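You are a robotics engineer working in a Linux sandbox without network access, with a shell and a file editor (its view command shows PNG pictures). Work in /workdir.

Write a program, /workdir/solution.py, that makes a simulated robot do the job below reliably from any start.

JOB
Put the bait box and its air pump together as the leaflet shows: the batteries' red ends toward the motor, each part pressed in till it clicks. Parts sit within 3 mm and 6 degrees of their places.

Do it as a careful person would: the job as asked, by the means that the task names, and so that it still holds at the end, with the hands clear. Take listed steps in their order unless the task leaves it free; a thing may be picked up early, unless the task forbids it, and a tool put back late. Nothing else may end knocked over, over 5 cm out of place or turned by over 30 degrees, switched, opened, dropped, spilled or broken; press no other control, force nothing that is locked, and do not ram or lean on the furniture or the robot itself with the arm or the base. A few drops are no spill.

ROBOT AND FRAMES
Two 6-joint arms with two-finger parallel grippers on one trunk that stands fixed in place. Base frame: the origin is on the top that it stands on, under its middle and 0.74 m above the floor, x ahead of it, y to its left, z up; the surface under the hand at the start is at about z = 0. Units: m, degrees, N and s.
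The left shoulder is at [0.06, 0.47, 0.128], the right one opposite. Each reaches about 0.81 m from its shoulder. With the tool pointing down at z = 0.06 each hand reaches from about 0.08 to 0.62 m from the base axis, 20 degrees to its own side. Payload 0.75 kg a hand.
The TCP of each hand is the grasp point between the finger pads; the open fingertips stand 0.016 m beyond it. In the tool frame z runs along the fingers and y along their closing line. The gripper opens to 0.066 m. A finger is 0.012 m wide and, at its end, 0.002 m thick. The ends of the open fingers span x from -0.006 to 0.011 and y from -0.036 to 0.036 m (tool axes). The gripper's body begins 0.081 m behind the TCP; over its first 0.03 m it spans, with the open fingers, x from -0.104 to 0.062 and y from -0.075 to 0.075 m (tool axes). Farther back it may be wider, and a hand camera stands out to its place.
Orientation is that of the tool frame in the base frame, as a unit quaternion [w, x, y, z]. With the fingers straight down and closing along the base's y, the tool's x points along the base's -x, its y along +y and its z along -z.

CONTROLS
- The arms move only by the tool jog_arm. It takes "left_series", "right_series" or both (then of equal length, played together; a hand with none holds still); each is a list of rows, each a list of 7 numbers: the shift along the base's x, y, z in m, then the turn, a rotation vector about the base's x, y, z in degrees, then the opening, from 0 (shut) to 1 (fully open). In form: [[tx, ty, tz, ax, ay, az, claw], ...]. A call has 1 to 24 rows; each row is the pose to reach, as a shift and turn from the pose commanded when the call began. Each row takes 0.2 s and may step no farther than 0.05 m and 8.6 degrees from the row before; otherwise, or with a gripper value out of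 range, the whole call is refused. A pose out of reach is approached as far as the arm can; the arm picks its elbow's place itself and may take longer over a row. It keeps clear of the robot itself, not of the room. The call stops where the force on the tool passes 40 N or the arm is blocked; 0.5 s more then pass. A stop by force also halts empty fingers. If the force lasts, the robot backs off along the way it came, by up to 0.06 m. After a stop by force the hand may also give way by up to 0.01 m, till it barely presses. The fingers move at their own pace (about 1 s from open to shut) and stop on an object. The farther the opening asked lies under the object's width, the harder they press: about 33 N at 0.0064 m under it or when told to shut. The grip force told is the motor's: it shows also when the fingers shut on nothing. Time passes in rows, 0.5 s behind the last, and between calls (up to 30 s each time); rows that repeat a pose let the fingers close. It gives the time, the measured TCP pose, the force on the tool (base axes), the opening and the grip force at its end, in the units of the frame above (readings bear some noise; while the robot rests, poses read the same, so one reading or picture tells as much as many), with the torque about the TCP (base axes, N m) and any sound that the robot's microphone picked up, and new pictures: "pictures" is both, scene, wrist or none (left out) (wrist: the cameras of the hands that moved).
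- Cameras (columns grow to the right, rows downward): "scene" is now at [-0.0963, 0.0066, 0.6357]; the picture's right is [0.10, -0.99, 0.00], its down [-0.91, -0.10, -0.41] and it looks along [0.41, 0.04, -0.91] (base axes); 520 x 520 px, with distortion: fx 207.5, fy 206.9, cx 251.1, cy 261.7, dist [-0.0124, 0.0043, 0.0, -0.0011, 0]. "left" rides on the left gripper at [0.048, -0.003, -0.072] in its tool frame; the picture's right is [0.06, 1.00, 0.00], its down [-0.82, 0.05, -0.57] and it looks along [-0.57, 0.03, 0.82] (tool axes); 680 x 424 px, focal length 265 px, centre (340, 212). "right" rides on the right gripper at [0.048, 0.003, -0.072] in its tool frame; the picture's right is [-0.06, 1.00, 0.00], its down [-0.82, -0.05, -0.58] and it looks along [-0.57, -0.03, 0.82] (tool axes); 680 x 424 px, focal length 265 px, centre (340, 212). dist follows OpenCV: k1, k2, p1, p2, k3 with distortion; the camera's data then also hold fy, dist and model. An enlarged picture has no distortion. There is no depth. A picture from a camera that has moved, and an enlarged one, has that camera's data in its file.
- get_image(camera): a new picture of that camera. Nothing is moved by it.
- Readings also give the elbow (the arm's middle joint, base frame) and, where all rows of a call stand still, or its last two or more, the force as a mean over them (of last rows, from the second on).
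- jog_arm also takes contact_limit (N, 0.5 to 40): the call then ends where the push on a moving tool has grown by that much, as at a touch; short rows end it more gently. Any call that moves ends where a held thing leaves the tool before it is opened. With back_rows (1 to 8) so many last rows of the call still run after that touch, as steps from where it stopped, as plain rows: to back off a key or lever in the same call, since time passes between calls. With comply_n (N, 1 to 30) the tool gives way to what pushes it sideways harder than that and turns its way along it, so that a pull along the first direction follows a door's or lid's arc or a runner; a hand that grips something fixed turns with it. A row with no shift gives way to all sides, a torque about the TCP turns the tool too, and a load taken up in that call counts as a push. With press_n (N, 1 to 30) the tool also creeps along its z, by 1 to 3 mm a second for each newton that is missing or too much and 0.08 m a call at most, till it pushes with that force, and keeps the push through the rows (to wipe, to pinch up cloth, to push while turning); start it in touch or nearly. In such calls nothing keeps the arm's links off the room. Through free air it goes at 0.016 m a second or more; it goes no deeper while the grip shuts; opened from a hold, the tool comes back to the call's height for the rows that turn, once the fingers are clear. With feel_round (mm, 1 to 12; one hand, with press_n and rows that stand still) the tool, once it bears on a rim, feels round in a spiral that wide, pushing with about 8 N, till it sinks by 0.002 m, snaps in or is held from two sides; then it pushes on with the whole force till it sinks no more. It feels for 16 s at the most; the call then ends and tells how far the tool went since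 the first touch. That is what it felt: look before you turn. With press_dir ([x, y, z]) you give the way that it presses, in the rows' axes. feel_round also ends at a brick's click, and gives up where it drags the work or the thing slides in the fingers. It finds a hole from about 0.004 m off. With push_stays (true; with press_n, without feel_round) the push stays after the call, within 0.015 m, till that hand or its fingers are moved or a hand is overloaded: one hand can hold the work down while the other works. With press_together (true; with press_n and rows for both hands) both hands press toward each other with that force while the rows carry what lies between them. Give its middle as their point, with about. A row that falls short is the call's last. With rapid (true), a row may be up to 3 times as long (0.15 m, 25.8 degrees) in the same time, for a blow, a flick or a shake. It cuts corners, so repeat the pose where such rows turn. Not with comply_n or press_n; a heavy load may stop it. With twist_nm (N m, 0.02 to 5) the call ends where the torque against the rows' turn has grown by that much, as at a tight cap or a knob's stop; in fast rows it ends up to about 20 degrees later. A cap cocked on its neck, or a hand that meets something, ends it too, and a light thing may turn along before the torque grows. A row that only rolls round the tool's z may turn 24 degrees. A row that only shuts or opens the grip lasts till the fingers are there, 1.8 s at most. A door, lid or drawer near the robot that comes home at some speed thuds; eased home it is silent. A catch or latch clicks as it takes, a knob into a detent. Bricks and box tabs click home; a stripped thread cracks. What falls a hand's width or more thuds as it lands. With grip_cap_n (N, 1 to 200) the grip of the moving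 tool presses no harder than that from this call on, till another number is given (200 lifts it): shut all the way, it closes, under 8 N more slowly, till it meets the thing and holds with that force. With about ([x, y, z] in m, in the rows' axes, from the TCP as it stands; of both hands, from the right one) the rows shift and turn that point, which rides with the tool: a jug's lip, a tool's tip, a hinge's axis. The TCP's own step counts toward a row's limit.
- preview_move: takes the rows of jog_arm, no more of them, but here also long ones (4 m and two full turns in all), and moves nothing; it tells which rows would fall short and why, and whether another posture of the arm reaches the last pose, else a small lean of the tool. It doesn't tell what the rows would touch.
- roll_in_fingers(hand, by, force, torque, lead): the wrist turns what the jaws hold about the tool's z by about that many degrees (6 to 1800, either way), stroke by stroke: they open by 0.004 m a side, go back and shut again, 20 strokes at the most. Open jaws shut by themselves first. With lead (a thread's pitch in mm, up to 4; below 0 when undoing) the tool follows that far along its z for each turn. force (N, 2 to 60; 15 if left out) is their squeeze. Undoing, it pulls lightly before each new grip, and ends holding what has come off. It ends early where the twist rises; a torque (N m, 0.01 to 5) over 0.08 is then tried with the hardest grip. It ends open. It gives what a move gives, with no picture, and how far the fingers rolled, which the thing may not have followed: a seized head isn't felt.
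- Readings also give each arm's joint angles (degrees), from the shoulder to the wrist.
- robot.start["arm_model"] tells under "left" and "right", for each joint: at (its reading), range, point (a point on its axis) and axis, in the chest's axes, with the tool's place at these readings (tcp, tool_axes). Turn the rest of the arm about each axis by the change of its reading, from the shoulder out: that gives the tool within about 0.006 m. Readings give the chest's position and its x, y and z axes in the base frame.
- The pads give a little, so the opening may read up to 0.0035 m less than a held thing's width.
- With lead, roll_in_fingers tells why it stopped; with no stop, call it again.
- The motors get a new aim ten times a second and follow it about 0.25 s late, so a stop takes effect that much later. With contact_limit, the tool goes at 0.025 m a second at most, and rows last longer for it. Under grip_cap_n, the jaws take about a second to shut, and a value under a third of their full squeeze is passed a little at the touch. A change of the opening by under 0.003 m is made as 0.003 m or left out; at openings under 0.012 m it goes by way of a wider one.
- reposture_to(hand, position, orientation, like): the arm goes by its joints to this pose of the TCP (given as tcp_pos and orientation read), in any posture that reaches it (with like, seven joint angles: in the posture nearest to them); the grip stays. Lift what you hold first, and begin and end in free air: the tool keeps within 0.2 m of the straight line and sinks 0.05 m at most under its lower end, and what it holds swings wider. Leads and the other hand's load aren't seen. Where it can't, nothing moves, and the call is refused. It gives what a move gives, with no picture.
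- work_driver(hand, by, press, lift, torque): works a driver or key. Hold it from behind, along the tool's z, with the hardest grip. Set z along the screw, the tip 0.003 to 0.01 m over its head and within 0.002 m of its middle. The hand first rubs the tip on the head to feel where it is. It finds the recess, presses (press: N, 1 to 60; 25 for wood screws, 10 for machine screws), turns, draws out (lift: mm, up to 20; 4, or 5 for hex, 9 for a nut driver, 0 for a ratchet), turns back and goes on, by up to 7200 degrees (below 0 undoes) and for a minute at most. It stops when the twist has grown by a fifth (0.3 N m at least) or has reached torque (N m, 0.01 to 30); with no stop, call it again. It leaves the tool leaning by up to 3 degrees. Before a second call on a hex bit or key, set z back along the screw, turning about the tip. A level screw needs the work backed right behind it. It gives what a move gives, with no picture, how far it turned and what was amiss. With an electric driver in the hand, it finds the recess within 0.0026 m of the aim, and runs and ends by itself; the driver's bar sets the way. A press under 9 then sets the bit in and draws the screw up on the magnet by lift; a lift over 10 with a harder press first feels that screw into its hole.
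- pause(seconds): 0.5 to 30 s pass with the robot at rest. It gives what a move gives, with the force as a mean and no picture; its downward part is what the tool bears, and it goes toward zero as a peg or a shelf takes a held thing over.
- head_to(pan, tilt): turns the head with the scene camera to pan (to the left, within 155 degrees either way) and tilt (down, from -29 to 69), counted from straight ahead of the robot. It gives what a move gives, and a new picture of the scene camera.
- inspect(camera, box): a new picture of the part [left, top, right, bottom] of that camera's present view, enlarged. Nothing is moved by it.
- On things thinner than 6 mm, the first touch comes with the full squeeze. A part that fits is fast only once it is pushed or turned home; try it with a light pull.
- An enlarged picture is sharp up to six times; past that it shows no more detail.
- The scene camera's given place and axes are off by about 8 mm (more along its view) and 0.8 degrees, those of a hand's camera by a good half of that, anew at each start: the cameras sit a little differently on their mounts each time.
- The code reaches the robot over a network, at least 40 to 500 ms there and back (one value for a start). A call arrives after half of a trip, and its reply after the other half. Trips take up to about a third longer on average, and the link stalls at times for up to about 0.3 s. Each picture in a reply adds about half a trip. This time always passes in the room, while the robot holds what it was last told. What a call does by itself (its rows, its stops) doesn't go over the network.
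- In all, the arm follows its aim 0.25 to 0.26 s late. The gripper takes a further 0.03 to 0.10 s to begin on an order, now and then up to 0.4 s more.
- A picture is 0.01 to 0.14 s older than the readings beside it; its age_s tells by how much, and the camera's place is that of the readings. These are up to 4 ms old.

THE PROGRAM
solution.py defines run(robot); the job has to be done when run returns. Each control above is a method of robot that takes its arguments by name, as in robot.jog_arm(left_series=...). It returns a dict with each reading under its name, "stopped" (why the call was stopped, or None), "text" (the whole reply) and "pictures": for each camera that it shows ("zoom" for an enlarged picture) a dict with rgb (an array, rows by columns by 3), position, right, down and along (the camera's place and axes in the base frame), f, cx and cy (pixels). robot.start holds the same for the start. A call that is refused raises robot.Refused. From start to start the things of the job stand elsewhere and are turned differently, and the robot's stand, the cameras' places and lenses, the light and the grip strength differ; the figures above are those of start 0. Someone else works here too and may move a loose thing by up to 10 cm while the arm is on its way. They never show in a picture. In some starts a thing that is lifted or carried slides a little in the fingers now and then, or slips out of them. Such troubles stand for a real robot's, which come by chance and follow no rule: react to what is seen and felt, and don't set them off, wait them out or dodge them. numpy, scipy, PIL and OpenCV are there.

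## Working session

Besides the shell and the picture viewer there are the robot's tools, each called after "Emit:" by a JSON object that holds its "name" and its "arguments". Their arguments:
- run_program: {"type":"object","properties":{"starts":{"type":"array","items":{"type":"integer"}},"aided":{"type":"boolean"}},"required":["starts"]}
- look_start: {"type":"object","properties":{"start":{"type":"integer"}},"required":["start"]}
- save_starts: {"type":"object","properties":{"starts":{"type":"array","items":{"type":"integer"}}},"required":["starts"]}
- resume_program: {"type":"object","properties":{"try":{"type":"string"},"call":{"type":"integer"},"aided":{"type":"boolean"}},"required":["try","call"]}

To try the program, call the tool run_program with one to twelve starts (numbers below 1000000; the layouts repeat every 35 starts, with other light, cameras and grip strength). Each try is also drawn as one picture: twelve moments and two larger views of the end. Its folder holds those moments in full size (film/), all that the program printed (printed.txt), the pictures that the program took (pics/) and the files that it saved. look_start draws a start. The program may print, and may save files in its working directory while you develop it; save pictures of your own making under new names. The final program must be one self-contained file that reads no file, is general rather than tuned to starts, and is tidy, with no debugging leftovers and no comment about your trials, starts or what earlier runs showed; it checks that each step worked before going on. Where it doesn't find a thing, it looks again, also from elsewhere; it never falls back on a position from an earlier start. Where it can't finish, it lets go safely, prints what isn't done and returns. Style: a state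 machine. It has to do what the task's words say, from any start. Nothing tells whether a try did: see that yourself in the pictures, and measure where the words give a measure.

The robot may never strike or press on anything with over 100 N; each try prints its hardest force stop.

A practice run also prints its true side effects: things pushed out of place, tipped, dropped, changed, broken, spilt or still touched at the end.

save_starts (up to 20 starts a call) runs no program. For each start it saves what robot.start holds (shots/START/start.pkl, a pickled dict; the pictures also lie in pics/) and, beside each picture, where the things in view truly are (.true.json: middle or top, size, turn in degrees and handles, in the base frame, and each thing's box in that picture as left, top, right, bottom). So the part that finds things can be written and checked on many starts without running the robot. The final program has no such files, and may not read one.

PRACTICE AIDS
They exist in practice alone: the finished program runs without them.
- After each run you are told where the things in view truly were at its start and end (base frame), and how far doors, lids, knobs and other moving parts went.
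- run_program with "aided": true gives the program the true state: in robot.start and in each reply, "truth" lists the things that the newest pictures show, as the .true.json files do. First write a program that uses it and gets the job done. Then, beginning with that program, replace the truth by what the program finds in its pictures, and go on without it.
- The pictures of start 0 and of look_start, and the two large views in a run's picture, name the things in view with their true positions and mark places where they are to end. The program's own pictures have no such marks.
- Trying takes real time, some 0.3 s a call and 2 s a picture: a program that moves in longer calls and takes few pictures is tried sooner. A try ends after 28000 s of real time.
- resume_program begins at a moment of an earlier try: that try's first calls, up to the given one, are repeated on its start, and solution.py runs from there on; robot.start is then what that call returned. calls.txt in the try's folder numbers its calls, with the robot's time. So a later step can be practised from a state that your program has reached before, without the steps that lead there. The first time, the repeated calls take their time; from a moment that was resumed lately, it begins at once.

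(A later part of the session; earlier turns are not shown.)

```bash
cd /workdir && cat src/e_kin.py src/f_arm.py
```

```text
# ---------------------------------------------------------------- what is believed about poses

class Belief:
    """One Kalman filter over all links: the arms' errors, the cameras' mounts and the poses of the things."""

    def __init__(self):
        self.links, self.covariance = [], np.zeros((0, 0))

    def enrol(self, link):
        self.links.append(link)
        self.covariance = np.pad(self.covariance, (0, 6))
        return slice(len(self.covariance) - 6, len(self.covariance))

    def correct(self, slopes, prior, step, evidence):
        """Take in a fit that began with this prior and moved by this step."""
        gain = self.covariance @ slopes.T @ prior
        self.covariance -= gain @ (np.linalg.inv(prior) - np.linalg.inv(prior + evidence)) @ gain.T
        self.covariance = (self.covariance + self.covariance.T) / 2
        for link in self.links:
            error = gain[link.rows] @ step
            link.place = link.place @ pose(error[:3], turn(error[3:]))


class Link:
    """A frame that hangs at an uncertain place on its parent and may move on from there in a known way."""

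    def __init__(self, belief, parent, place, covariance):
        self.belief, self.motion, self.pivot = belief, pose(), np.zeros(3)
        self.rows = belief.enrol(self)
        self.hang(parent, place, covariance)

    def hang(self, parent, place, covariance):
        """Forget the old place; the covariance is given in the parent's axes."""
        self.parent, self.place = parent, place
        self.fade(0.0)
        self.loosen(covariance)

    def fade(self, memory):
        self.belief.covariance[self.rows] *= memory
        self.belief.covariance[:, self.rows] *= memory

    def loosen(self, covariance):
        """Allow for more shift, and for more turn about the pivot."""
        axes = np.kron(np.eye(2), self.place[:3, :3].T)
        axes[:3, 3:] = np.cross(self.pivot, self.place[:3, :3]).T
        self.belief.covariance[self.rows, self.rows] += axes @ covariance @ axes.T

    @property
    def origin(self):
        return self.parent.frame @ self.place if self.parent else self.place

    @property
    def frame(self):
        return self.origin @ self.motion

    def slopes(self, pivot):
        """How a point that rides on the link shifts, and the link turns, with each error of the belief."""
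        result = self.parent.slopes(pivot) if self.parent else np.zeros((6, len(self.belief.covariance)))
        origin = self.origin
        axes = origin[:3, :3]
        result[:, self.rows] = np.block([[axes, np.cross(axes.T, pivot - origin[:3, 3]).T], [0 * axes, axes]])
        return result


class Camera(Link):
    colour_cast = 0


class Thing(Link):
    """A part or an obstacle. Its parent is a hand, the part that it sits in, or None on the table."""

    def __init__(self, belief, name):
        super().__init__(belief, None, pose(), spread(0, 0))
        self.name, self.found, self.doubted = name, False, False
        self.seat, self.seated = None, False

    @property
    def root(self):
        """The thing on the table or in a hand that this one rides on, or the thing itself."""
        return self.parent.root if isinstance(self.parent, Thing) else self

    def put(self, parent, frame, covariance):
        self.hang(parent, inverse(parent.frame) @ frame if parent else frame, covariance)

    @property
    def body(self):
        return Body(self.name, SHAPES[self.name], self.frame)


# ---------------------------------------------------------------- arm kinematics

DOWN = np.diag([-1.0, 1.0, -1.0])


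def pointing(yaw, pitch=0.0):
    """Tool axes: fingers down, then leaned by pitch about the closing line, then turned by yaw."""
    return turn(yaw * Z) @ turn(-pitch * Y) @ DOWN


def chain(places, angles):
    """The frames of an arm's six links, the last of which is the tool's."""
    steps = [place @ pose(axes=turn(axis * angle)) for place, axis, angle in zip(places, Kinematics.AXES, angles)]
    return list(itertools.accumulate(steps, np.matmul))


class Kinematics:
    """The ideal arm: swing, shoulder, elbow, forearm roll, wrist pitch and spin, sized by the robot's own model."""
    AXES = (Z, Y, Y, Z, Y, Z)

    def __init__(self, model, chest):
        joints = [0, 1, 3, 4, 5, 6]
        shoulder, elbow, wrist = np.array(model['point'])[[1, 3, 5]]
        self.shoulder = shoulder + chest
        self.upper, self.fore, self.hand = norm(np.diff([shoulder, elbow, wrist, model['tcp']], axis=0))
        outward = np.cross(model['axis'][1], Z)
        crank = np.arctan2((elbow - shoulder) @ outward, (elbow - shoulder)[2]) - model['at'][1] * DEG
        self.limits = np.radians(model['range'])[joints] + crank * np.c_[[0, 1, -1, 0, 0, 0]]
        self.places = [pose(self.shoulder), pose(), pose(self.upper * Z), pose(self.fore * Z), pose(), pose(self.hand * Z)]

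    def tool(self, angles):
        return chain(self.places, angles)[-1]

    def levers(self, angles):
        """How fast the tool rises as each joint turns."""
        links = chain(self.places, angles)
        return np.array([np.cross(link[:3, :3] @ axis, links[-1][:3, 3] - link[:3, 3])[2] for link, axis in zip(links, self.AXES)])

    def solve(self, tools):
        """Joint angles for tool poses, elbow up and wrist unflipped, and the reach that the arm has to spare."""
        fingers, closing = tools[..., :3, 2], tools[..., :3, 1]
        wrist = tools[..., :3, 3] - self.hand * fingers - self.shoulder
        swing, flat, span = np.arctan2(wrist[..., 1], wrist[..., 0]), norm(wrist[..., :2]), norm(wrist)
        lift = np.arccos(np.clip((self.upper ** 2 + span ** 2 - self.fore ** 2) / (2 * self.upper * span), -1, 1))
        bend = np.arccos(np.clip((span ** 2 - self.upper ** 2 - self.fore ** 2) / (2 * self.upper * self.fore), -1, 1))
        upper = np.arctan2(flat, wrist[..., 2]) - lift
        across = np.stack([-np.sin(swing), np.cos(swing), 0 * swing], -1)
        along = np.stack([np.sin(upper + bend) * np.cos(swing), np.sin(upper + bend) * np.sin(swing),
                          np.cos(upper + bend)], -1)
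        hinge = unit(np.cross(along, fingers))
        roll = np.arctan2((np.cross(across, hinge) * along).sum(-1), (across * hinge).sum(-1))
        spin = np.arctan2((np.cross(hinge, closing) * fingers).sum(-1), (hinge * closing).sum(-1))
        pitch = np.arccos(np.clip((along * fingers).sum(-1), -1, 1))
        return np.stack([swing, upper, bend, roll, pitch, spin], -1), self.upper + self.fore - span

    def forearm(self, tools):
        """Where the elbow and the wrist are at these tool poses."""
        swing, upper = np.moveaxis(self.solve(tools)[0][..., :2], -1, 0)
        way = np.stack([np.sin(upper) * np.cos(swing), np.sin(upper) * np.sin(swing), np.cos(upper)], -1)
        return self.shoulder + self.upper * way, tools[..., :3, 3] - self.hand * tools[..., :3, 2]


# ---------------------------------------------------------------- the robot

OPEN = 0.066
UNEXPLAINED = spread(0.7 * MM, 0.2 * DEG)
SHAKEN = spread(3 * MM, 1 * DEG)
AS_LENGTH = np.array([1, 1, 1, 0.2, 0.2, 0.2])
PLAY = np.array([0.09, 0.62, 0.28, 0.15, 0.16, 0.14]) * DEG
STIFFNESS = np.array([350, 350, 350, 55, 55, 55])
SINK_STEP = 2 * MM


class Trouble(Exception):
    """A step did not go as planned."""


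class OutOfReach(Trouble):
    """A move was not begun, because the robot foresaw that it would fall short."""


def quaternion_pose(position, wxyz):
    return pose(position, Rotation.from_quat(np.roll(wxyz, -1)).as_matrix())


class Arm:
    """One arm with its gripper and camera. Goals are true poses; the belief turns them into readings."""

    def __init__(self, rig, side):
        self.rig, self.side, start = rig, side, rig.robot.start
        self.kinematics = Kinematics(start['arm_model'][side], np.array(start['chest position']))
        doubts = [spread(2.5 * MM, (0.4 + 0.6 * Z) * DEG)]
        doubts += [spread(0.3 * MM, (0.1 + offset * axis) * DEG)
                   for offset, axis in zip((0.6, 0.6, 3.5, 3.5, 3.5), Kinematics.AXES[1:])]
        self.joints = []
        for place, doubt in zip(self.kinematics.places, doubts):
            self.joints.append(Link(rig.belief, self.joints[-1] if self.joints else None, place, doubt))
        self.tool = Link(rig.belief, self.joints[-1], pose(), UNEXPLAINED)
        self.reading = quaternion_pose(self.read('tcp_pos'), self.read('orientation'))
        mount = inverse(self.reading) @ camera_frame(start['pictures'][side])
        self.camera = Camera(rig.belief, self.tool, mount, spread(3.5 * MM, 0.5 * DEG))
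        self.opening, self.load, self.angles = OPEN, None, None
        self.slack, self.strain, self.shunned = 0 * PLAY, 0 * PLAY, []
        self.track()

    def read(self, name):
        return self.rig.readings[f'{self.side}_{name}']

    def track(self):
        """Follow the readings. What the joint errors don't explain is forgotten as the hand moves on."""
        reading = quaternion_pose(self.read('tcp_pos'), self.read('orientation'))
        memory = np.exp(-norm(difference(reading, self.reading) * AS_LENGTH) / 0.15)
        self.reading, self.angles = reading, self.kinematics.solve(reading)[0]
        for joint, axis, angle in zip(self.joints, Kinematics.AXES, self.angles):
            joint.motion = pose(axes=turn(axis * angle))
        self.tool.place = nudged(pose(), memory * difference(self.tool.place, pose()))
        self.tool.fade(memory)
        self.tool.loosen((1 - memory ** 2) * UNEXPLAINED)

    def links_at(self, angles):
        """The true frames of the links at these joint readings."""
        return chain([joint.place for joint in self.joints], angles)

    def fingers(self, opening=None):
        opening = self.read('grip_width') if opening is None else opening
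        return [Finger(side, opening) for side in (1, -1)]

    def bodies(self):
        """A rough model of the arm, for what it hides in a picture."""
        width = self.read('grip_width') / MM / 2
        fingers = [block(ROBOT, xs, (side * width, side * (width + thick)), zs) for side in (1, -1)
                   for xs, thick, zs in (((-8, 12), 7, (-4, 16)), ((-18, 18), 16, (-30, -4)), ((-28, 30), 27, (-76, -30)))]
        beam = [block(ROBOT, (-45, 45), (-45, 45), (-40, 335))]
        return [Body('hand', HAND + fingers, self.tool.frame), *(Body('arm', beam, self.joints[k].frame) for k in (1, 2))]

    def posture_for(self, goal):
        """The joint readings at which the tool truly is at the goal."""
        reading = goal
        for _ in range(4):
            reading = reading @ inverse(self.links_at(self.kinematics.solve(reading)[0])[-1] @ self.tool.place) @ goal
        return self.kinematics.solve(reading)[0]

    def rows(self, frames, origin):
        """Rows of a jog, whose rotation vectors run on past a half turn."""
        steps = np.array([difference(frame, origin) for frame in frames])
        for before, vector in zip(steps[:, 3:], steps[1:, 3:]):
            vector[:] = min(vector, vector - 2 * np.pi * unit(vector), key=lambda choice: norm(choice - before))
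        return [[*map(float, step / (1, 1, 1, DEG, DEG, DEG)), self.opening / OPEN] for step in steps]

    def drive(self, postures, push=None):
        """Pass through joint postures, taking up each joint's play wherever it turns round.

        With a push, the soft joints are wound up so that the tool bears straight down with that force.
        """
        frames, last = [self.kinematics.tool(self.angles + self.slack + self.strain)], self.angles
        for posture in postures:
            self.slack, last = np.clip(self.slack + 5 * (posture - last), -PLAY, PLAY), posture
            command = posture + self.slack - (push or 0) * self.kinematics.levers(posture) / STIFFNESS
            frames += line(frames[-1], self.kinematics.tool(command), 0.045, 8 * DEG)
        for first in range(1, len(frames), 20):
            reply = self.rig.call('jog_arm', **{f'{self.side}_series': self.rows(frames[first:first + 20], frames[first - 1])})
            if reply['stopped'] or 'out of reach' in reply['text']:
                self.slack, self.strain = 0 * PLAY, 0 * PLAY
                raise Trouble(f'the {self.side} arm {reply["stopped"] or "fell short"}')
        self.strain = 0 * PLAY if push is None else command - self.angles - self.slack

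    def reaches(self, postures):
        """Whether the robot would let the arm pass through these postures."""
        picks = np.unique(np.linspace(0, len(postures) - 1, 24).astype(int))
        rows = self.rows([self.kinematics.tool(postures[k]) for k in picks], self.reading)
        return 'fall short' not in self.rig.call('preview_move', **{f'{self.side}_series': rows})['text']

    def move(self, goal, pace=0.02):
        """Go along a straight line."""
        frames = line(self.reading, self.kinematics.tool(self.posture_for(goal)), pace, 5 * DEG)
        self.drive(self.kinematics.solve(np.array(frames))[0])

    def settle(self, goal, sideways=0.6 * MM, upright=2 * MM, angle=0.5 * DEG):
        """Work against the joints' friction till the hand is at the goal."""
        for _ in range(7):
            error = difference(goal, self.tool.frame)
            if norm(error[:2]) < sideways and abs(error[2]) < upright and norm(error[3:]) < angle:
                return
            self.move(goal, pace=0.012)
            if goal[2, 3] < self.tool.frame[2, 3] - 3 * MM and self.read('force')[2] > 15:
                raise Trouble(f'the {self.side} hand met something')

    def sink(self, goal, limit, beyond=0.0):
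        """Go down the vertical through the goal, pushing harder where held up, and unload again.

        It ends at a click, at the limit of force, or that far beyond the goal; it tells whether it clicked.
        """
        push, clicks = 0.0, self.rig.clicks
        for _ in range(120):
            height = self.tool.frame[2, 3] - goal[2, 3]
            if self.rig.clicks > clicks or height < -beyond or push > limit + 2 or self.read('force')[2] > 36:
                break
            self.drive([self.posture_for(shifted(goal, (height - SINK_STEP) * Z))], min(push, limit))
            missing = self.tool.frame[2, 3] - goal[2, 3] - height + SINK_STEP
            push = max(push + min(1.3 * missing / (self.kinematics.levers(self.angles) ** 2 / STIFFNESS).sum(), 3.5), 0)
        self.drive([self.angles] * 2)
        return self.rig.clicks > clicks

    def grip(self, opening):
        self.opening = float(np.clip(opening, 0, OPEN))
        self.drive([self.angles])


class Rig:
    """The robot, its latest readings and the belief."""

    def __init__(self, robot):
        self.robot, self.readings, self.belief = robot, dict(robot.start), Belief()
        self.arms = [Arm(self, side) for side in ('left', 'right')]
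        self.scene = Camera(self.belief, None, pose(), spread(0, 0))
        self.clicks = 0

    def call(self, control, **arguments):
        try:
            reply = getattr(self.robot, control)(**arguments)
        except self.robot.Refused as refusal:
            raise Trouble(f'{control} was refused: {refusal}') from refusal
        self.readings.update(reply)
        self.clicks += any(sound in str(reply.get('heard')) for sound in ('snap', 'click'))
        for arm in self.arms:
            arm.track()
        return reply

    def turn_head(self, pan, tilt):
        picture = self.call('head_to', pan=pan, tilt=tilt)['pictures']['scene']
        self.scene.hang(None, camera_frame(picture), spread(10 * MM, 0.8 * DEG))
        self.overview = View(picture, self.scene)
        self.overview.balance()

    def hand_view(self, arm):
        view = View(self.call('get_image', camera=arm.side)['pictures'][arm.side], arm.camera)
        view.robot = [body for other in self.arms if other is not arm for body in other.bodies()]
        for finger in arm.fingers():
            for hull in finger.hulls:
                view.mask(carry(arm.tool.frame, hull))
        return view

    def scene_view(self, points, margin=8):
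        """An enlarged scene picture that covers these points."""
        self.overview.frame = self.scene.frame
        pixels, size = self.overview.project(points)[0], self.overview.size
        half = np.clip(np.ptp(pixels, axis=0).max() / 2 + margin, size.min() / 12, size.min() / 2)
        centre = np.clip((pixels.min(0) + pixels.max(0)) / 2, half, size - half)
        box = [int(value) for value in np.r_[centre - half, centre + half]]
        view = View(self.call('inspect', camera='scene', box=box)['pictures']['zoom'], self.scene)
        view.robot = [body for arm in self.arms for body in arm.bodies()]
        return view

    def measure(self, link, body, view, others, share=0.6, search=True, again=True):
        """Fit a body that rides on a link to a view, and learn from the fit if it is a good one.

        Returns whether the body is there, or None if the view shows too little of it to tell.
        """
        view.frame, pivot = view.camera.frame, body.frame[:3, 3]
        slopes = link.slopes(pivot) - view.camera.slopes(pivot)
        covariance = slopes @ self.belief.covariance @ slopes.T + spread(0.2 * MM, 0.12 * DEG)
        covariance[:3, :3] += np.outer(pivot - view.eye, pivot - view.eye) * 0.005 ** 2
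        edges = visible_edges(view, [body], others)
        if len(edges.points) < 8:
            return None
        doubt = np.mean(norm(edges.slopes(pivot) @ np.linalg.cholesky(covariance)) / edges.projected()[2])
        needed = 0.02 + 6 * doubt * search
        if len(edges.points) * edges.length * share < needed:
            return None
        prior = np.linalg.inv(covariance)
        result = fit([body], body.frame, prior, [view], others, search)
        step = difference(result.frame, body.frame)
        surprising = step @ prior @ step > 30
        if result.share < share or result.length < needed:
            return False
        if surprising and again and result.share > 0.88 and result.length > 0.2:
            for arm in self.arms:
                arm.tool.loosen(SHAKEN)
            return self.measure(link, body, view, others, share, search, again=False)
        if surprising:
            return False
        if again and norm(step * AS_LENGTH) > 0.012:
            # After a long step the slopes are out of date: learn from the view only when they have been taken anew.
            self.belief.correct(slopes, prior, step, 0 * result.evidence)
            return self.measure(link, body.at(link.frame), view, others, share, search, again=False)
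        self.belief.correct(slopes, prior, step, result.evidence)
        view.frame = view.camera.frame
        return True
```

```bash
cd /workdir && cat src/h_find.py src/i_cell.py
```

```text
# ---------------------------------------------------------------- finding things by colour and shape

LEVELS = {PALE: (0.6, 1.2, 1.8), DARK: (1.2,)}
ROUGHLY = spread((6 * MM, 6 * MM, 8 * MM), (1 * DEG, 1 * DEG, 8 * DEG))


def bulk(body):
    return max(body.solids, key=lambda solid: solid.half.prod())


class Search:
    """Looks for a group of bodies in a view by sliding drawings of it over the patches of its main colour.

    The bodies are given in the frame of the first; the rests are the poses it may have, but for its place on the table.
    """

    def __init__(self, view, bodies, rests, others):
        self.view, self.bodies, self.rests, self.others = view, bodies, rests, others
        self.main = bulk(bodies[0])
        self.height = carry(rests[0], self.main.frame[:3, 3])[2]
        self.stride = int(np.clip(np.median(self.main.half) * view.focal / max(view.eye[2], 0.15) / 14, 2, 6))
        self.pixels = view.grid(self.stride)
        self.logs = view.logs[self.pixels[..., 1], self.pixels[..., 0]]
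        self.free = self.unexplained()

    def unexplained(self):
        """Where in the picture no known thing could hide the bodies or be taken for them."""
        view, key = self.view, self.main.colour
        rays = view.rays(self.pixels)
        depth, colour = (a.reshape(rays.shape[:2]) for a in cast([*self.others, *view.robot], view.eye, rays.reshape(-1, 3)))
        above = view.eye[2] + np.minimum(depth, 9) * rays[..., 2] > self.height + self.main.half.min()
        taken = np.isin(colour, [key, ROBOT] if key in VIVID else [PALE, DARK, ROBOT]) | (above & (colour != NOTHING))
        taken = cv2.dilate(np.uint8(taken), None, iterations=1 if key in VIVID else 12 // self.stride)
        return view.over_table(self.pixels, self.height * (key in VIVID)) & (taken == 0)

    def maps(self, level):
        """For each telling colour of the bodies: 1 where it shows, -1 where it doesn't, 0 where that is unknown."""
        levels = {solid.colour: 0 for body in self.bodies for solid in body.solids if solid.colour in VIVID}
        levels[self.main.colour] = level
        return {colour: np.float32(np.sign(tint(self.logs, colour) - least) * self.free) for colour, least in levels.items()}

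    def patches(self, shown):
        """The middles and the bounds of the largest patches."""
        closed = cv2.morphologyEx(np.uint8(shown > 0), cv2.MORPH_CLOSE, None)
        stats, middles = (table[1:] for table in cv2.connectedComponentsWithStats(closed)[2:])
        depths = self.view.project(self.view.at_height(middles * self.stride, self.height))[1]
        areas = stats[:, 4] * (self.stride * depths / self.view.focal) ** 2
        return [(middles[k] * self.stride, (stats[k, :2], stats[k, :2] + stats[k, 2:4])) for k in np.argsort(-areas)[:4]
                if areas[k] > 0.8 * np.sort(self.main.half)[1:].prod() and stats[k, 4] > 20]

    def slide(self, frame, pixel, maps, bounds):
        """Draw the bodies at a pixel and slide the drawing over a patch; gives the best score and its pixel."""
        bodies = [body.at(self.placed(frame, pixel) @ body.frame) for body in self.bodies]
        outline = self.view.project(np.vstack([body.corners() for body in bodies]))[0] / self.stride
        first, last = np.floor(outline.min(0)).astype(int) - 4, np.ceil(outline.max(0)).astype(int) + 5
        if (last - first).max() > 250:
            return -1, pixel
        rays = self.view.rays(self.view.grid(self.stride, first, last))
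        drawn = cast(bodies, self.view.eye, rays.reshape(-1, 3))[1].reshape(rays.shape[:2])
        ring = cv2.dilate(np.uint8(drawn == self.main.colour), None, iterations=3) & (drawn == NOTHING)
        corner, end = bounds[0] - (last - first), bounds[1] + (last - first)

        def overlap(image, drawing):
            part = cv2.warpAffine(np.float32(image), np.c_[np.eye(2), -corner], tuple(map(int, end - corner)))
            return cv2.matchTemplate(part, np.float32(drawing), cv2.TM_CCORR)

        def mean(total, drawing):
            return total / np.maximum(overlap(self.free, drawing), drawing.sum() / 2 + 1)

        within = sum(overlap(shown, drawn == colour) for colour, shown in maps.items())
        scores = (mean(within, np.isin(drawn, list(maps))) - mean(overlap(maps[self.main.colour], ring), ring)) / 2
        _, score, _, place = cv2.minMaxLoc(scores)
        return score, pixel + (corner + place - first) * self.stride

    def placed(self, frame, pixel):
        centre = carry(frame, self.main.frame[:3, 3])
        return shifted(frame, self.view.at_height(pixel, centre[2]) - centre)

    def sightings(self):
        """The likeliest poses with their scores, best first."""
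        result = []
        for maps in map(self.maps, LEVELS.get(self.main.colour, (0,))):
            for middle, bounds in self.patches(maps[self.main.colour]):
                trials = [(0, middle, rest) for rest in self.rests]
                for count in (12, 6, 4):
                    trials = [(*self.slide(rest, pixel, maps, bounds), rest) for _, pixel, rest in trials]
                    trials = sorted(trials, key=lambda trial: -trial[0])[:count]
                result += [(score, self.placed(rest, pixel)) for score, pixel, rest in trials]
        return sorted(result, key=lambda sighting: -sighting[0])[:16]

    def best(self, share=0.7):
        """The resting pose whose outline fits best, or None if too small a share of it fits."""
        best, merit, ranked = None, 0, self.sightings()
        least = 0.08 if self.main.colour in VIVID else 0.18
        for score, frame in ranked:
            if score > max(0.65 * share, ranked[0][0] - 0.15):
                first, *riders = [body.at(frame @ body.frame) for body in self.bodies]
                result = fit([first], frame, np.linalg.inv(ROUGHLY), [self.view], self.others + riders)
                if result.share > share and result.length > least and result.share + score > merit:
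                    pixel = self.view.project(carry(result.frame, self.main.frame[:3, 3]))[0]
                    best = self.placed(pose(axes=turn(difference(result.frame, frame)[5] * Z)) @ frame, pixel)
                    merit = result.share + score
        return best


def likeliest(score, frames, shift, rotation):
    """The frame that scores best, found by scattering ever finer trials round the best ones so far."""
    random = np.random.default_rng(0)
    for width in (1, 0.7, 0.5, 0.35, 0.25, 0.1):
        frames = np.repeat(frames[np.argsort(-score(frames))[:40]], 50, axis=0)
        frames[1:, :3, 3] += width * shift * random.normal(size=(1999, 3))
        turns = Rotation.from_rotvec(width * rotation * random.normal(size=(1999, 3)))
        frames[1:, :3, :3] = turns.as_matrix() @ frames[1:, :3, :3]
    return frames[score(frames).argmax()]


def probe(view, image, points, beyond=0.0):
    """The values of an image of the view's size where these points lie."""
    pixels = view.project(points)[0]
    columns, rows = np.moveaxis(np.clip(np.rint(pixels), 0, view.size - 1).astype(int), -1, 0)
    return np.where(view.shows(pixels), image[rows, columns], beyond)


def find_leaflet(view):
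    """The leaflet is where a line along its lower rim is pale, and a line just outside it is wood."""
    board = SHAPES['leaflet'][0]
    rim = [(x, -1) for x in np.linspace(-1, 1, 21)] + [(x, z) for x in (-1, 1) for z in np.linspace(-0.9, -0.4, 6)]
    inner, outer = (carry(board.frame, [(x, -1, z) for x, z in rim] * (board.half + margin * (1 - Y)))
                    for margin in (-5 * MM, 7 * MM))
    pale, wood = (cv2.GaussianBlur(soft(2 * tint(view.logs, colour)), (0, 0), 1) for colour in (PALE, WOOD))

    def score(frames):
        return (probe(view, pale - wood, carry(frames, inner)) + probe(view, wood, carry(frames, outer))).mean(-1)

    grid = itertools.product(np.arange(0.35, 0.7, 0.008), np.arange(-0.2, 0.2, 0.015), range(-114, -65, 3))
    frames = np.array([pose((x, y, 0), turn(yaw * DEG * Z)) for x, y, yaw in grid])
    return likeliest(score, frames, 8 * MM * (1 - Z), 2 * DEG * Z)


def blue_rays(view):
    """For each of the largest blue patches: the points along its ray where the pipe's stone might be."""
    blue = (tint(view.logs, BLUE) > 0) & view.over_table(view.grid(1))
    stats, middles = (table[1:] for table in cv2.connectedComponentsWithStats(np.uint8(blue))[2:])
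    heights = np.arange(0.005, 0.17, 0.002)[:, None]
    return [view.at_height(middles[k], heights) for k in np.argsort(-stats[:, 4])[:3] if stats[k, 4] > 60]


def near_pale(view, depth, others):
    """An image that is one on pale pixels and fades beside them; one half where other things could be the cause."""
    rays = view.rays(view.grid(4))
    colours = cast([*others, *view.robot], view.eye, rays.reshape(-1, 3))[1].reshape(rays.shape[:2])
    unknown = cv2.dilate(np.uint8(np.isin(colours, [PALE, DARK, WOOD, ROBOT])), None, iterations=2)
    unknown = (cv2.resize(unknown, view.rgb.shape[1::-1]) > 0) | ~view.over_table(view.grid(1))
    gaps = cv2.distanceTransform(np.uint8((tint(view.logs, PALE) < 0.3) | unknown), cv2.DIST_L2, 3)
    return np.where(unknown, 0.5, np.exp(-gaps * depth / view.focal / 0.012))


def find_fallen_pipe(views, ray, others):
    """The pipe in any attitude: its stone is where the ray looks blue in the second view, the rest on pale pixels."""
    blue = probe(views[1], cv2.GaussianBlur(soft(2 * tint(views[1].logs, BLUE)), (0, 0), 4), ray)
    if blue.max() < 0.3:
        return None
    stone = ray[blue.argmax()]
    images = [near_pale(view, view.project(stone)[1], others) for view in views]
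    spine = np.array([*((0, 0, z) for z in range(25, 120, 15)), *((0, y, 121) for y in range(0, 70, 8)), (0, 66, 105)])

    def score(frames):
        points = carry(frames, spine * MM)
        seen = sum(probe(view, image, points, 0.5) for view, image in zip(views, images))
        return (seen + 100 * np.minimum(points[..., 2], 0)).mean(-1) - (norm(frames[:, :3, 3] - stone) / 0.03) ** 2

    frames = np.array([pose(stone, axes) for axes in Rotation.random(20000, 0).as_matrix()])
    middle = likeliest(score, frames, 3 * MM, 6 * DEG) @ pose((0, 0.02, 0.088))
    mount = pose((0, -0.02, -0.1))
    prior = np.linalg.inv(spread(4 * MM, 5 * DEG))
    result = fit([Body('pipe', SHAPES['pipe'], middle @ mount)], middle, prior, views, others)
    return result.frame @ mount if result.share > 0.72 and result.length > 0.3 else None


# ---------------------------------------------------------------- the table as the robot knows it

POSES = {
    'box': turned([pose()], range(0, 180, 15)),
    'lid': turned([pose()]),
    'pump': turned([*RESTS['pump'], pose(0.02 * Z, turn(-90 * DEG * X))]),
    'cover': turned([pose()], range(0, 180, 15)),
    'plug': [pose()],
    'battery': turned(RESTS['battery']),
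    'pipe': turned([IN_STAND]),
}
ANYWHERE = spread((20 * MM, 20 * MM, 0.2 * MM), (0.15 * DEG, 0.15 * DEG, 5 * DEG))
LET_GO = spread((2 * MM, 2 * MM, 1.5 * MM), 2 * DEG)
JOSTLED = spread((1.5 * MM, 1.5 * MM, 0), (0, 0, 1 * DEG))
GRIPPED = spread(2 * MM, 2.5 * DEG)
SLIDING = spread((1.5 * MM, 0.3 * MM, 1.5 * MM), (0.7 * DEG, 4 * DEG, 0.7 * DEG))
ASTRAY = spread(5 * MM, 6 * DEG)
TILES = (((0.04, 0.64), (-0.24, 0.24)), ((0.04, 0.64), (0.12, 0.56)), ((0.04, 0.64), (-0.50, -0.08)))
STATIONS = (((0.26, 0.30, 0.27), -50), ((0.28, 0.17, 0.25), -100), ((0.36, 0.25, 0.26), -10))
LOOKOUTS = (((0.45, 0.30, 0.22), -90), ((0.16, 0.16, 0.25), -90), ((0.26, 0.10, 0.23), -50), ((0.45, 0.40, 0.22), -30))
PARKED = ((0.30, 0.47, 0.28), 0)


class Cell:
    """The things on the table, the ways to see them, and the arms' ways between them."""

    def __init__(self, robot):
        self.rig = Rig(robot)
        names = 'box lid pump cover plug battery battery pipe stand leaflet'.split()
        self.things = [Thing(self.rig.belief, name) for name in names]
        self.box, self.lid, *_, self.pipe, self.stand, self.leaflet = self.things
        self.parts = self.things[:-2]
        for part in self.parts:
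            part.pivot = HOLDS[part.name][0].frame[:3, 3] * (part is not self.box)
        self.stand.hang(self.pipe, inverse(IN_STAND), spread(0, 0))
        self.abroad = list(self.rig.arms)

    def named(self, name):
        return [thing for thing in self.things if thing.name == name]

    def bodies(self, *left_out):
        return [thing.body for thing in self.things if thing.root.found and thing not in left_out] + FIXTURES

    def marker(self, thing):
        """The part by which a thing is best known: a closed box shows mostly its lid."""
        return self.lid if thing is self.box and self.lid.seated else thing

    def missing(self):
        return [part for part in self.parts if part.root is part and not part.found]

    def study(self, view):
        """Fit the known parts to a view; tells for each if it is there, or None if the view can't tell."""
        verdicts = dict.fromkeys(self.parts)
        for part in self.parts * 2:
            if part.root.found and verdicts[part] is None:
                verdicts[part] = self.rig.measure(part, part.body, view, self.bodies(part))
                part.doubted = part.doubted if verdicts[part] is None else not verdicts[part]
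        return verdicts

    def refit(self, part, view):
        """Try to find a part that has slid or tilted from where it was believed to be; None if the view can't tell."""
        pivot, others = carry(part.frame, part.pivot), self.bodies(part)
        axis = next((arm.tool for arm in self.rig.arms if arm.load is part), part).frame[:3, 1]
        mount = pose(-pivot) @ part.frame
        starts = [pose(pivot, turn(angle * DEG * axis)) for angle in (0, 15, -15, 30, -30)]
        fits = [fit([part.body.at(start @ mount)], start, np.linalg.inv(ASTRAY), [view], others) for start in starts]
        best = max(fits, key=lambda result: result.share * result.length)
        if best.share < 0.7 or best.length < 0.06:
            return False
        if axis @ np.linalg.inv(best.evidence + np.linalg.inv(ASTRAY))[3:, 3:] @ axis > (2.5 * DEG) ** 2:
            return None
        part.put(part.parent, best.frame @ mount, ASTRAY)
        part.doubted = not self.rig.measure(part, part.body, view, others, search=False)
        return not part.doubted

    def locate(self, thing, view, closer=True):
        """Look for a thing anywhere in a view, and more closely if the view cuts it off."""
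        marker = self.marker(thing)
        riders = [other for other in self.things if other.root is thing and other is not marker]
        group = [other.body.at(inverse(marker.frame) @ other.frame) for other in (marker, *riders)]
        view.frame = view.camera.frame
        frame = Search(view, group, POSES[thing.name] if marker is thing else turned([marker.seat]), self.bodies()).best()
        if frame is None:
            return
        shell = marker.body.at(frame).shell()
        if view.shows(view.project(shell)[0]).mean() < 0.9:
            if closer and view.camera is self.rig.scene:
                self.locate(thing, self.rig.scene_view(shell, margin=20), closer=False)
            return
        if marker is self.box and frame[:3, 0] @ thing.frame[:3, 0] < 0:
            frame = frame @ pose(axes=turn(np.pi * Z))
        thing.hang(None, frame @ inverse(marker.frame) @ thing.frame, ANYWHERE + (thing is self.pipe) * LET_GO)
        thing.found, marker.doubted = True, False
        thing.found = bool(self.rig.measure(marker, marker.body, view, self.bodies(marker), search=False))

    def locate_fallen_pipe(self, view):
        """Look for the pipe in any attitude, in a hand's view and from above at once."""
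        pipe = self.pipe
        for ray in blue_rays(view):
            views = [view, self.rig.scene_view(ray, margin=45)]
            if (frame := find_fallen_pipe(views, ray, self.bodies())) is not None:
                pipe.hang(None, frame, ASTRAY)
                verdicts = [self.rig.measure(pipe, pipe.body, view, self.bodies(), search=False) for view in views]
                pipe.found, pipe.doubted = any(verdicts), False
                return

    def discover(self, view):
        for part in self.missing():
            self.locate(part, view)
        if not self.pipe.root.found and self.stand.parent is None and view.camera is not self.rig.scene:
            self.locate_fallen_pipe(view)

    def scan(self):
        """Go over the whole table with the scene camera, for parts that have gone and for missing ones."""
        views = [self.rig.scene_view(np.array([(x, y, 0) for x in xs for y in ys]), margin=0) for xs, ys in TILES]
        for view in views:
            self.study(view)
        for part in self.parts:
            part.found &= part.parent is not None or not self.marker(part).doubted
        for view in views:
            self.discover(view)

    def examine(self, view, part):
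        """Study a view, and look harder for the one part that matters now."""
        verdicts = self.study(view)
        if verdicts[part] is False:
            verdicts[part] = self.refit(part, view)
        elif verdicts[part] is None and any(arm.load is part for arm in self.rig.arms):
            verdicts[part] = self.refit(part, view) or None
        return verdicts

    def overhead(self, *things):
        return self.rig.scene_view(np.vstack([thing.body.shell() for thing in things]))

    def look(self, arm, part, *others):
        """Measure a part by a hand's camera; from above too if that fails, or to see other things with it."""
        verdicts = self.examine(self.rig.hand_view(arm), part)
        if others or not verdicts[part]:
            view = self.overhead(part, *others)
            for thing, verdict in (self.study(view) if verdicts[part] else self.examine(view, part)).items():
                verdicts[thing] = max(verdicts[thing], verdict, key=(None, False, True).index)
                thing.doubted &= not verdicts[thing]
        return verdicts

    def travel(self, arm, goal, then=None):
        """Bring a hand to the goal, if the robot allows that and the pose that is to follow."""
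        postures = route(arm, goal, self.bodies(arm.load))
        if then is not None and not arm.reaches([*postures, arm.posture_for(then)]):
            arm.shunned.append((then, np.inf))
            raise OutOfReach(f'the {arm.side} arm would fall short')
        if arm not in self.abroad:
            self.abroad.append(arm)
        arm.drive(postures)
        if arm.load:
            arm.load.loosen(SLIDING)

    def station(self, arm, position, yaw):
        """A pose given for the left arm, or its mirror image for the right one."""
        side = np.sign(arm.kinematics.shoulder[1])
        return pose(np.array(position) * (1, side, 1), pointing(side * yaw * DEG))

    def make_way(self, working=None):
        """Park the arms that are not at work."""
        for arm in [arm for arm in self.abroad if arm is not working]:
            self.travel(arm, self.station(arm, *PARKED))
            self.abroad.remove(arm)

    def tour(self, arm, stations):
        """Views of the table from those stations that the hand can safely take."""
        self.make_way(arm)
        for goal in (self.station(arm, *station) for station in stations):
            if np.isfinite(strain(arm, goal)) and arm_clearance(arm, goal, hand_balls(OPEN), self.bodies()) > 0.02:
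                with suppress(OutOfReach):
                    self.travel(arm, goal, then=goal)
                    yield self.rig.hand_view(arm)

    def calibrate(self, arm):
        """Learn where the hand's camera sits from the fingertips, and the joints' errors from the parts."""
        for view in self.tour(arm, STATIONS):
            if not np.any(arm.camera.colour_cast):
                view.balance()
            mask, view.masked = view.masked, 0 * view.masked
            self.rig.measure(arm.tool, Body('fingers', arm.fingers(), arm.tool.frame), view, [], share=0.8)
            view.masked = mask
            self.study(view)
            self.discover(view)
```

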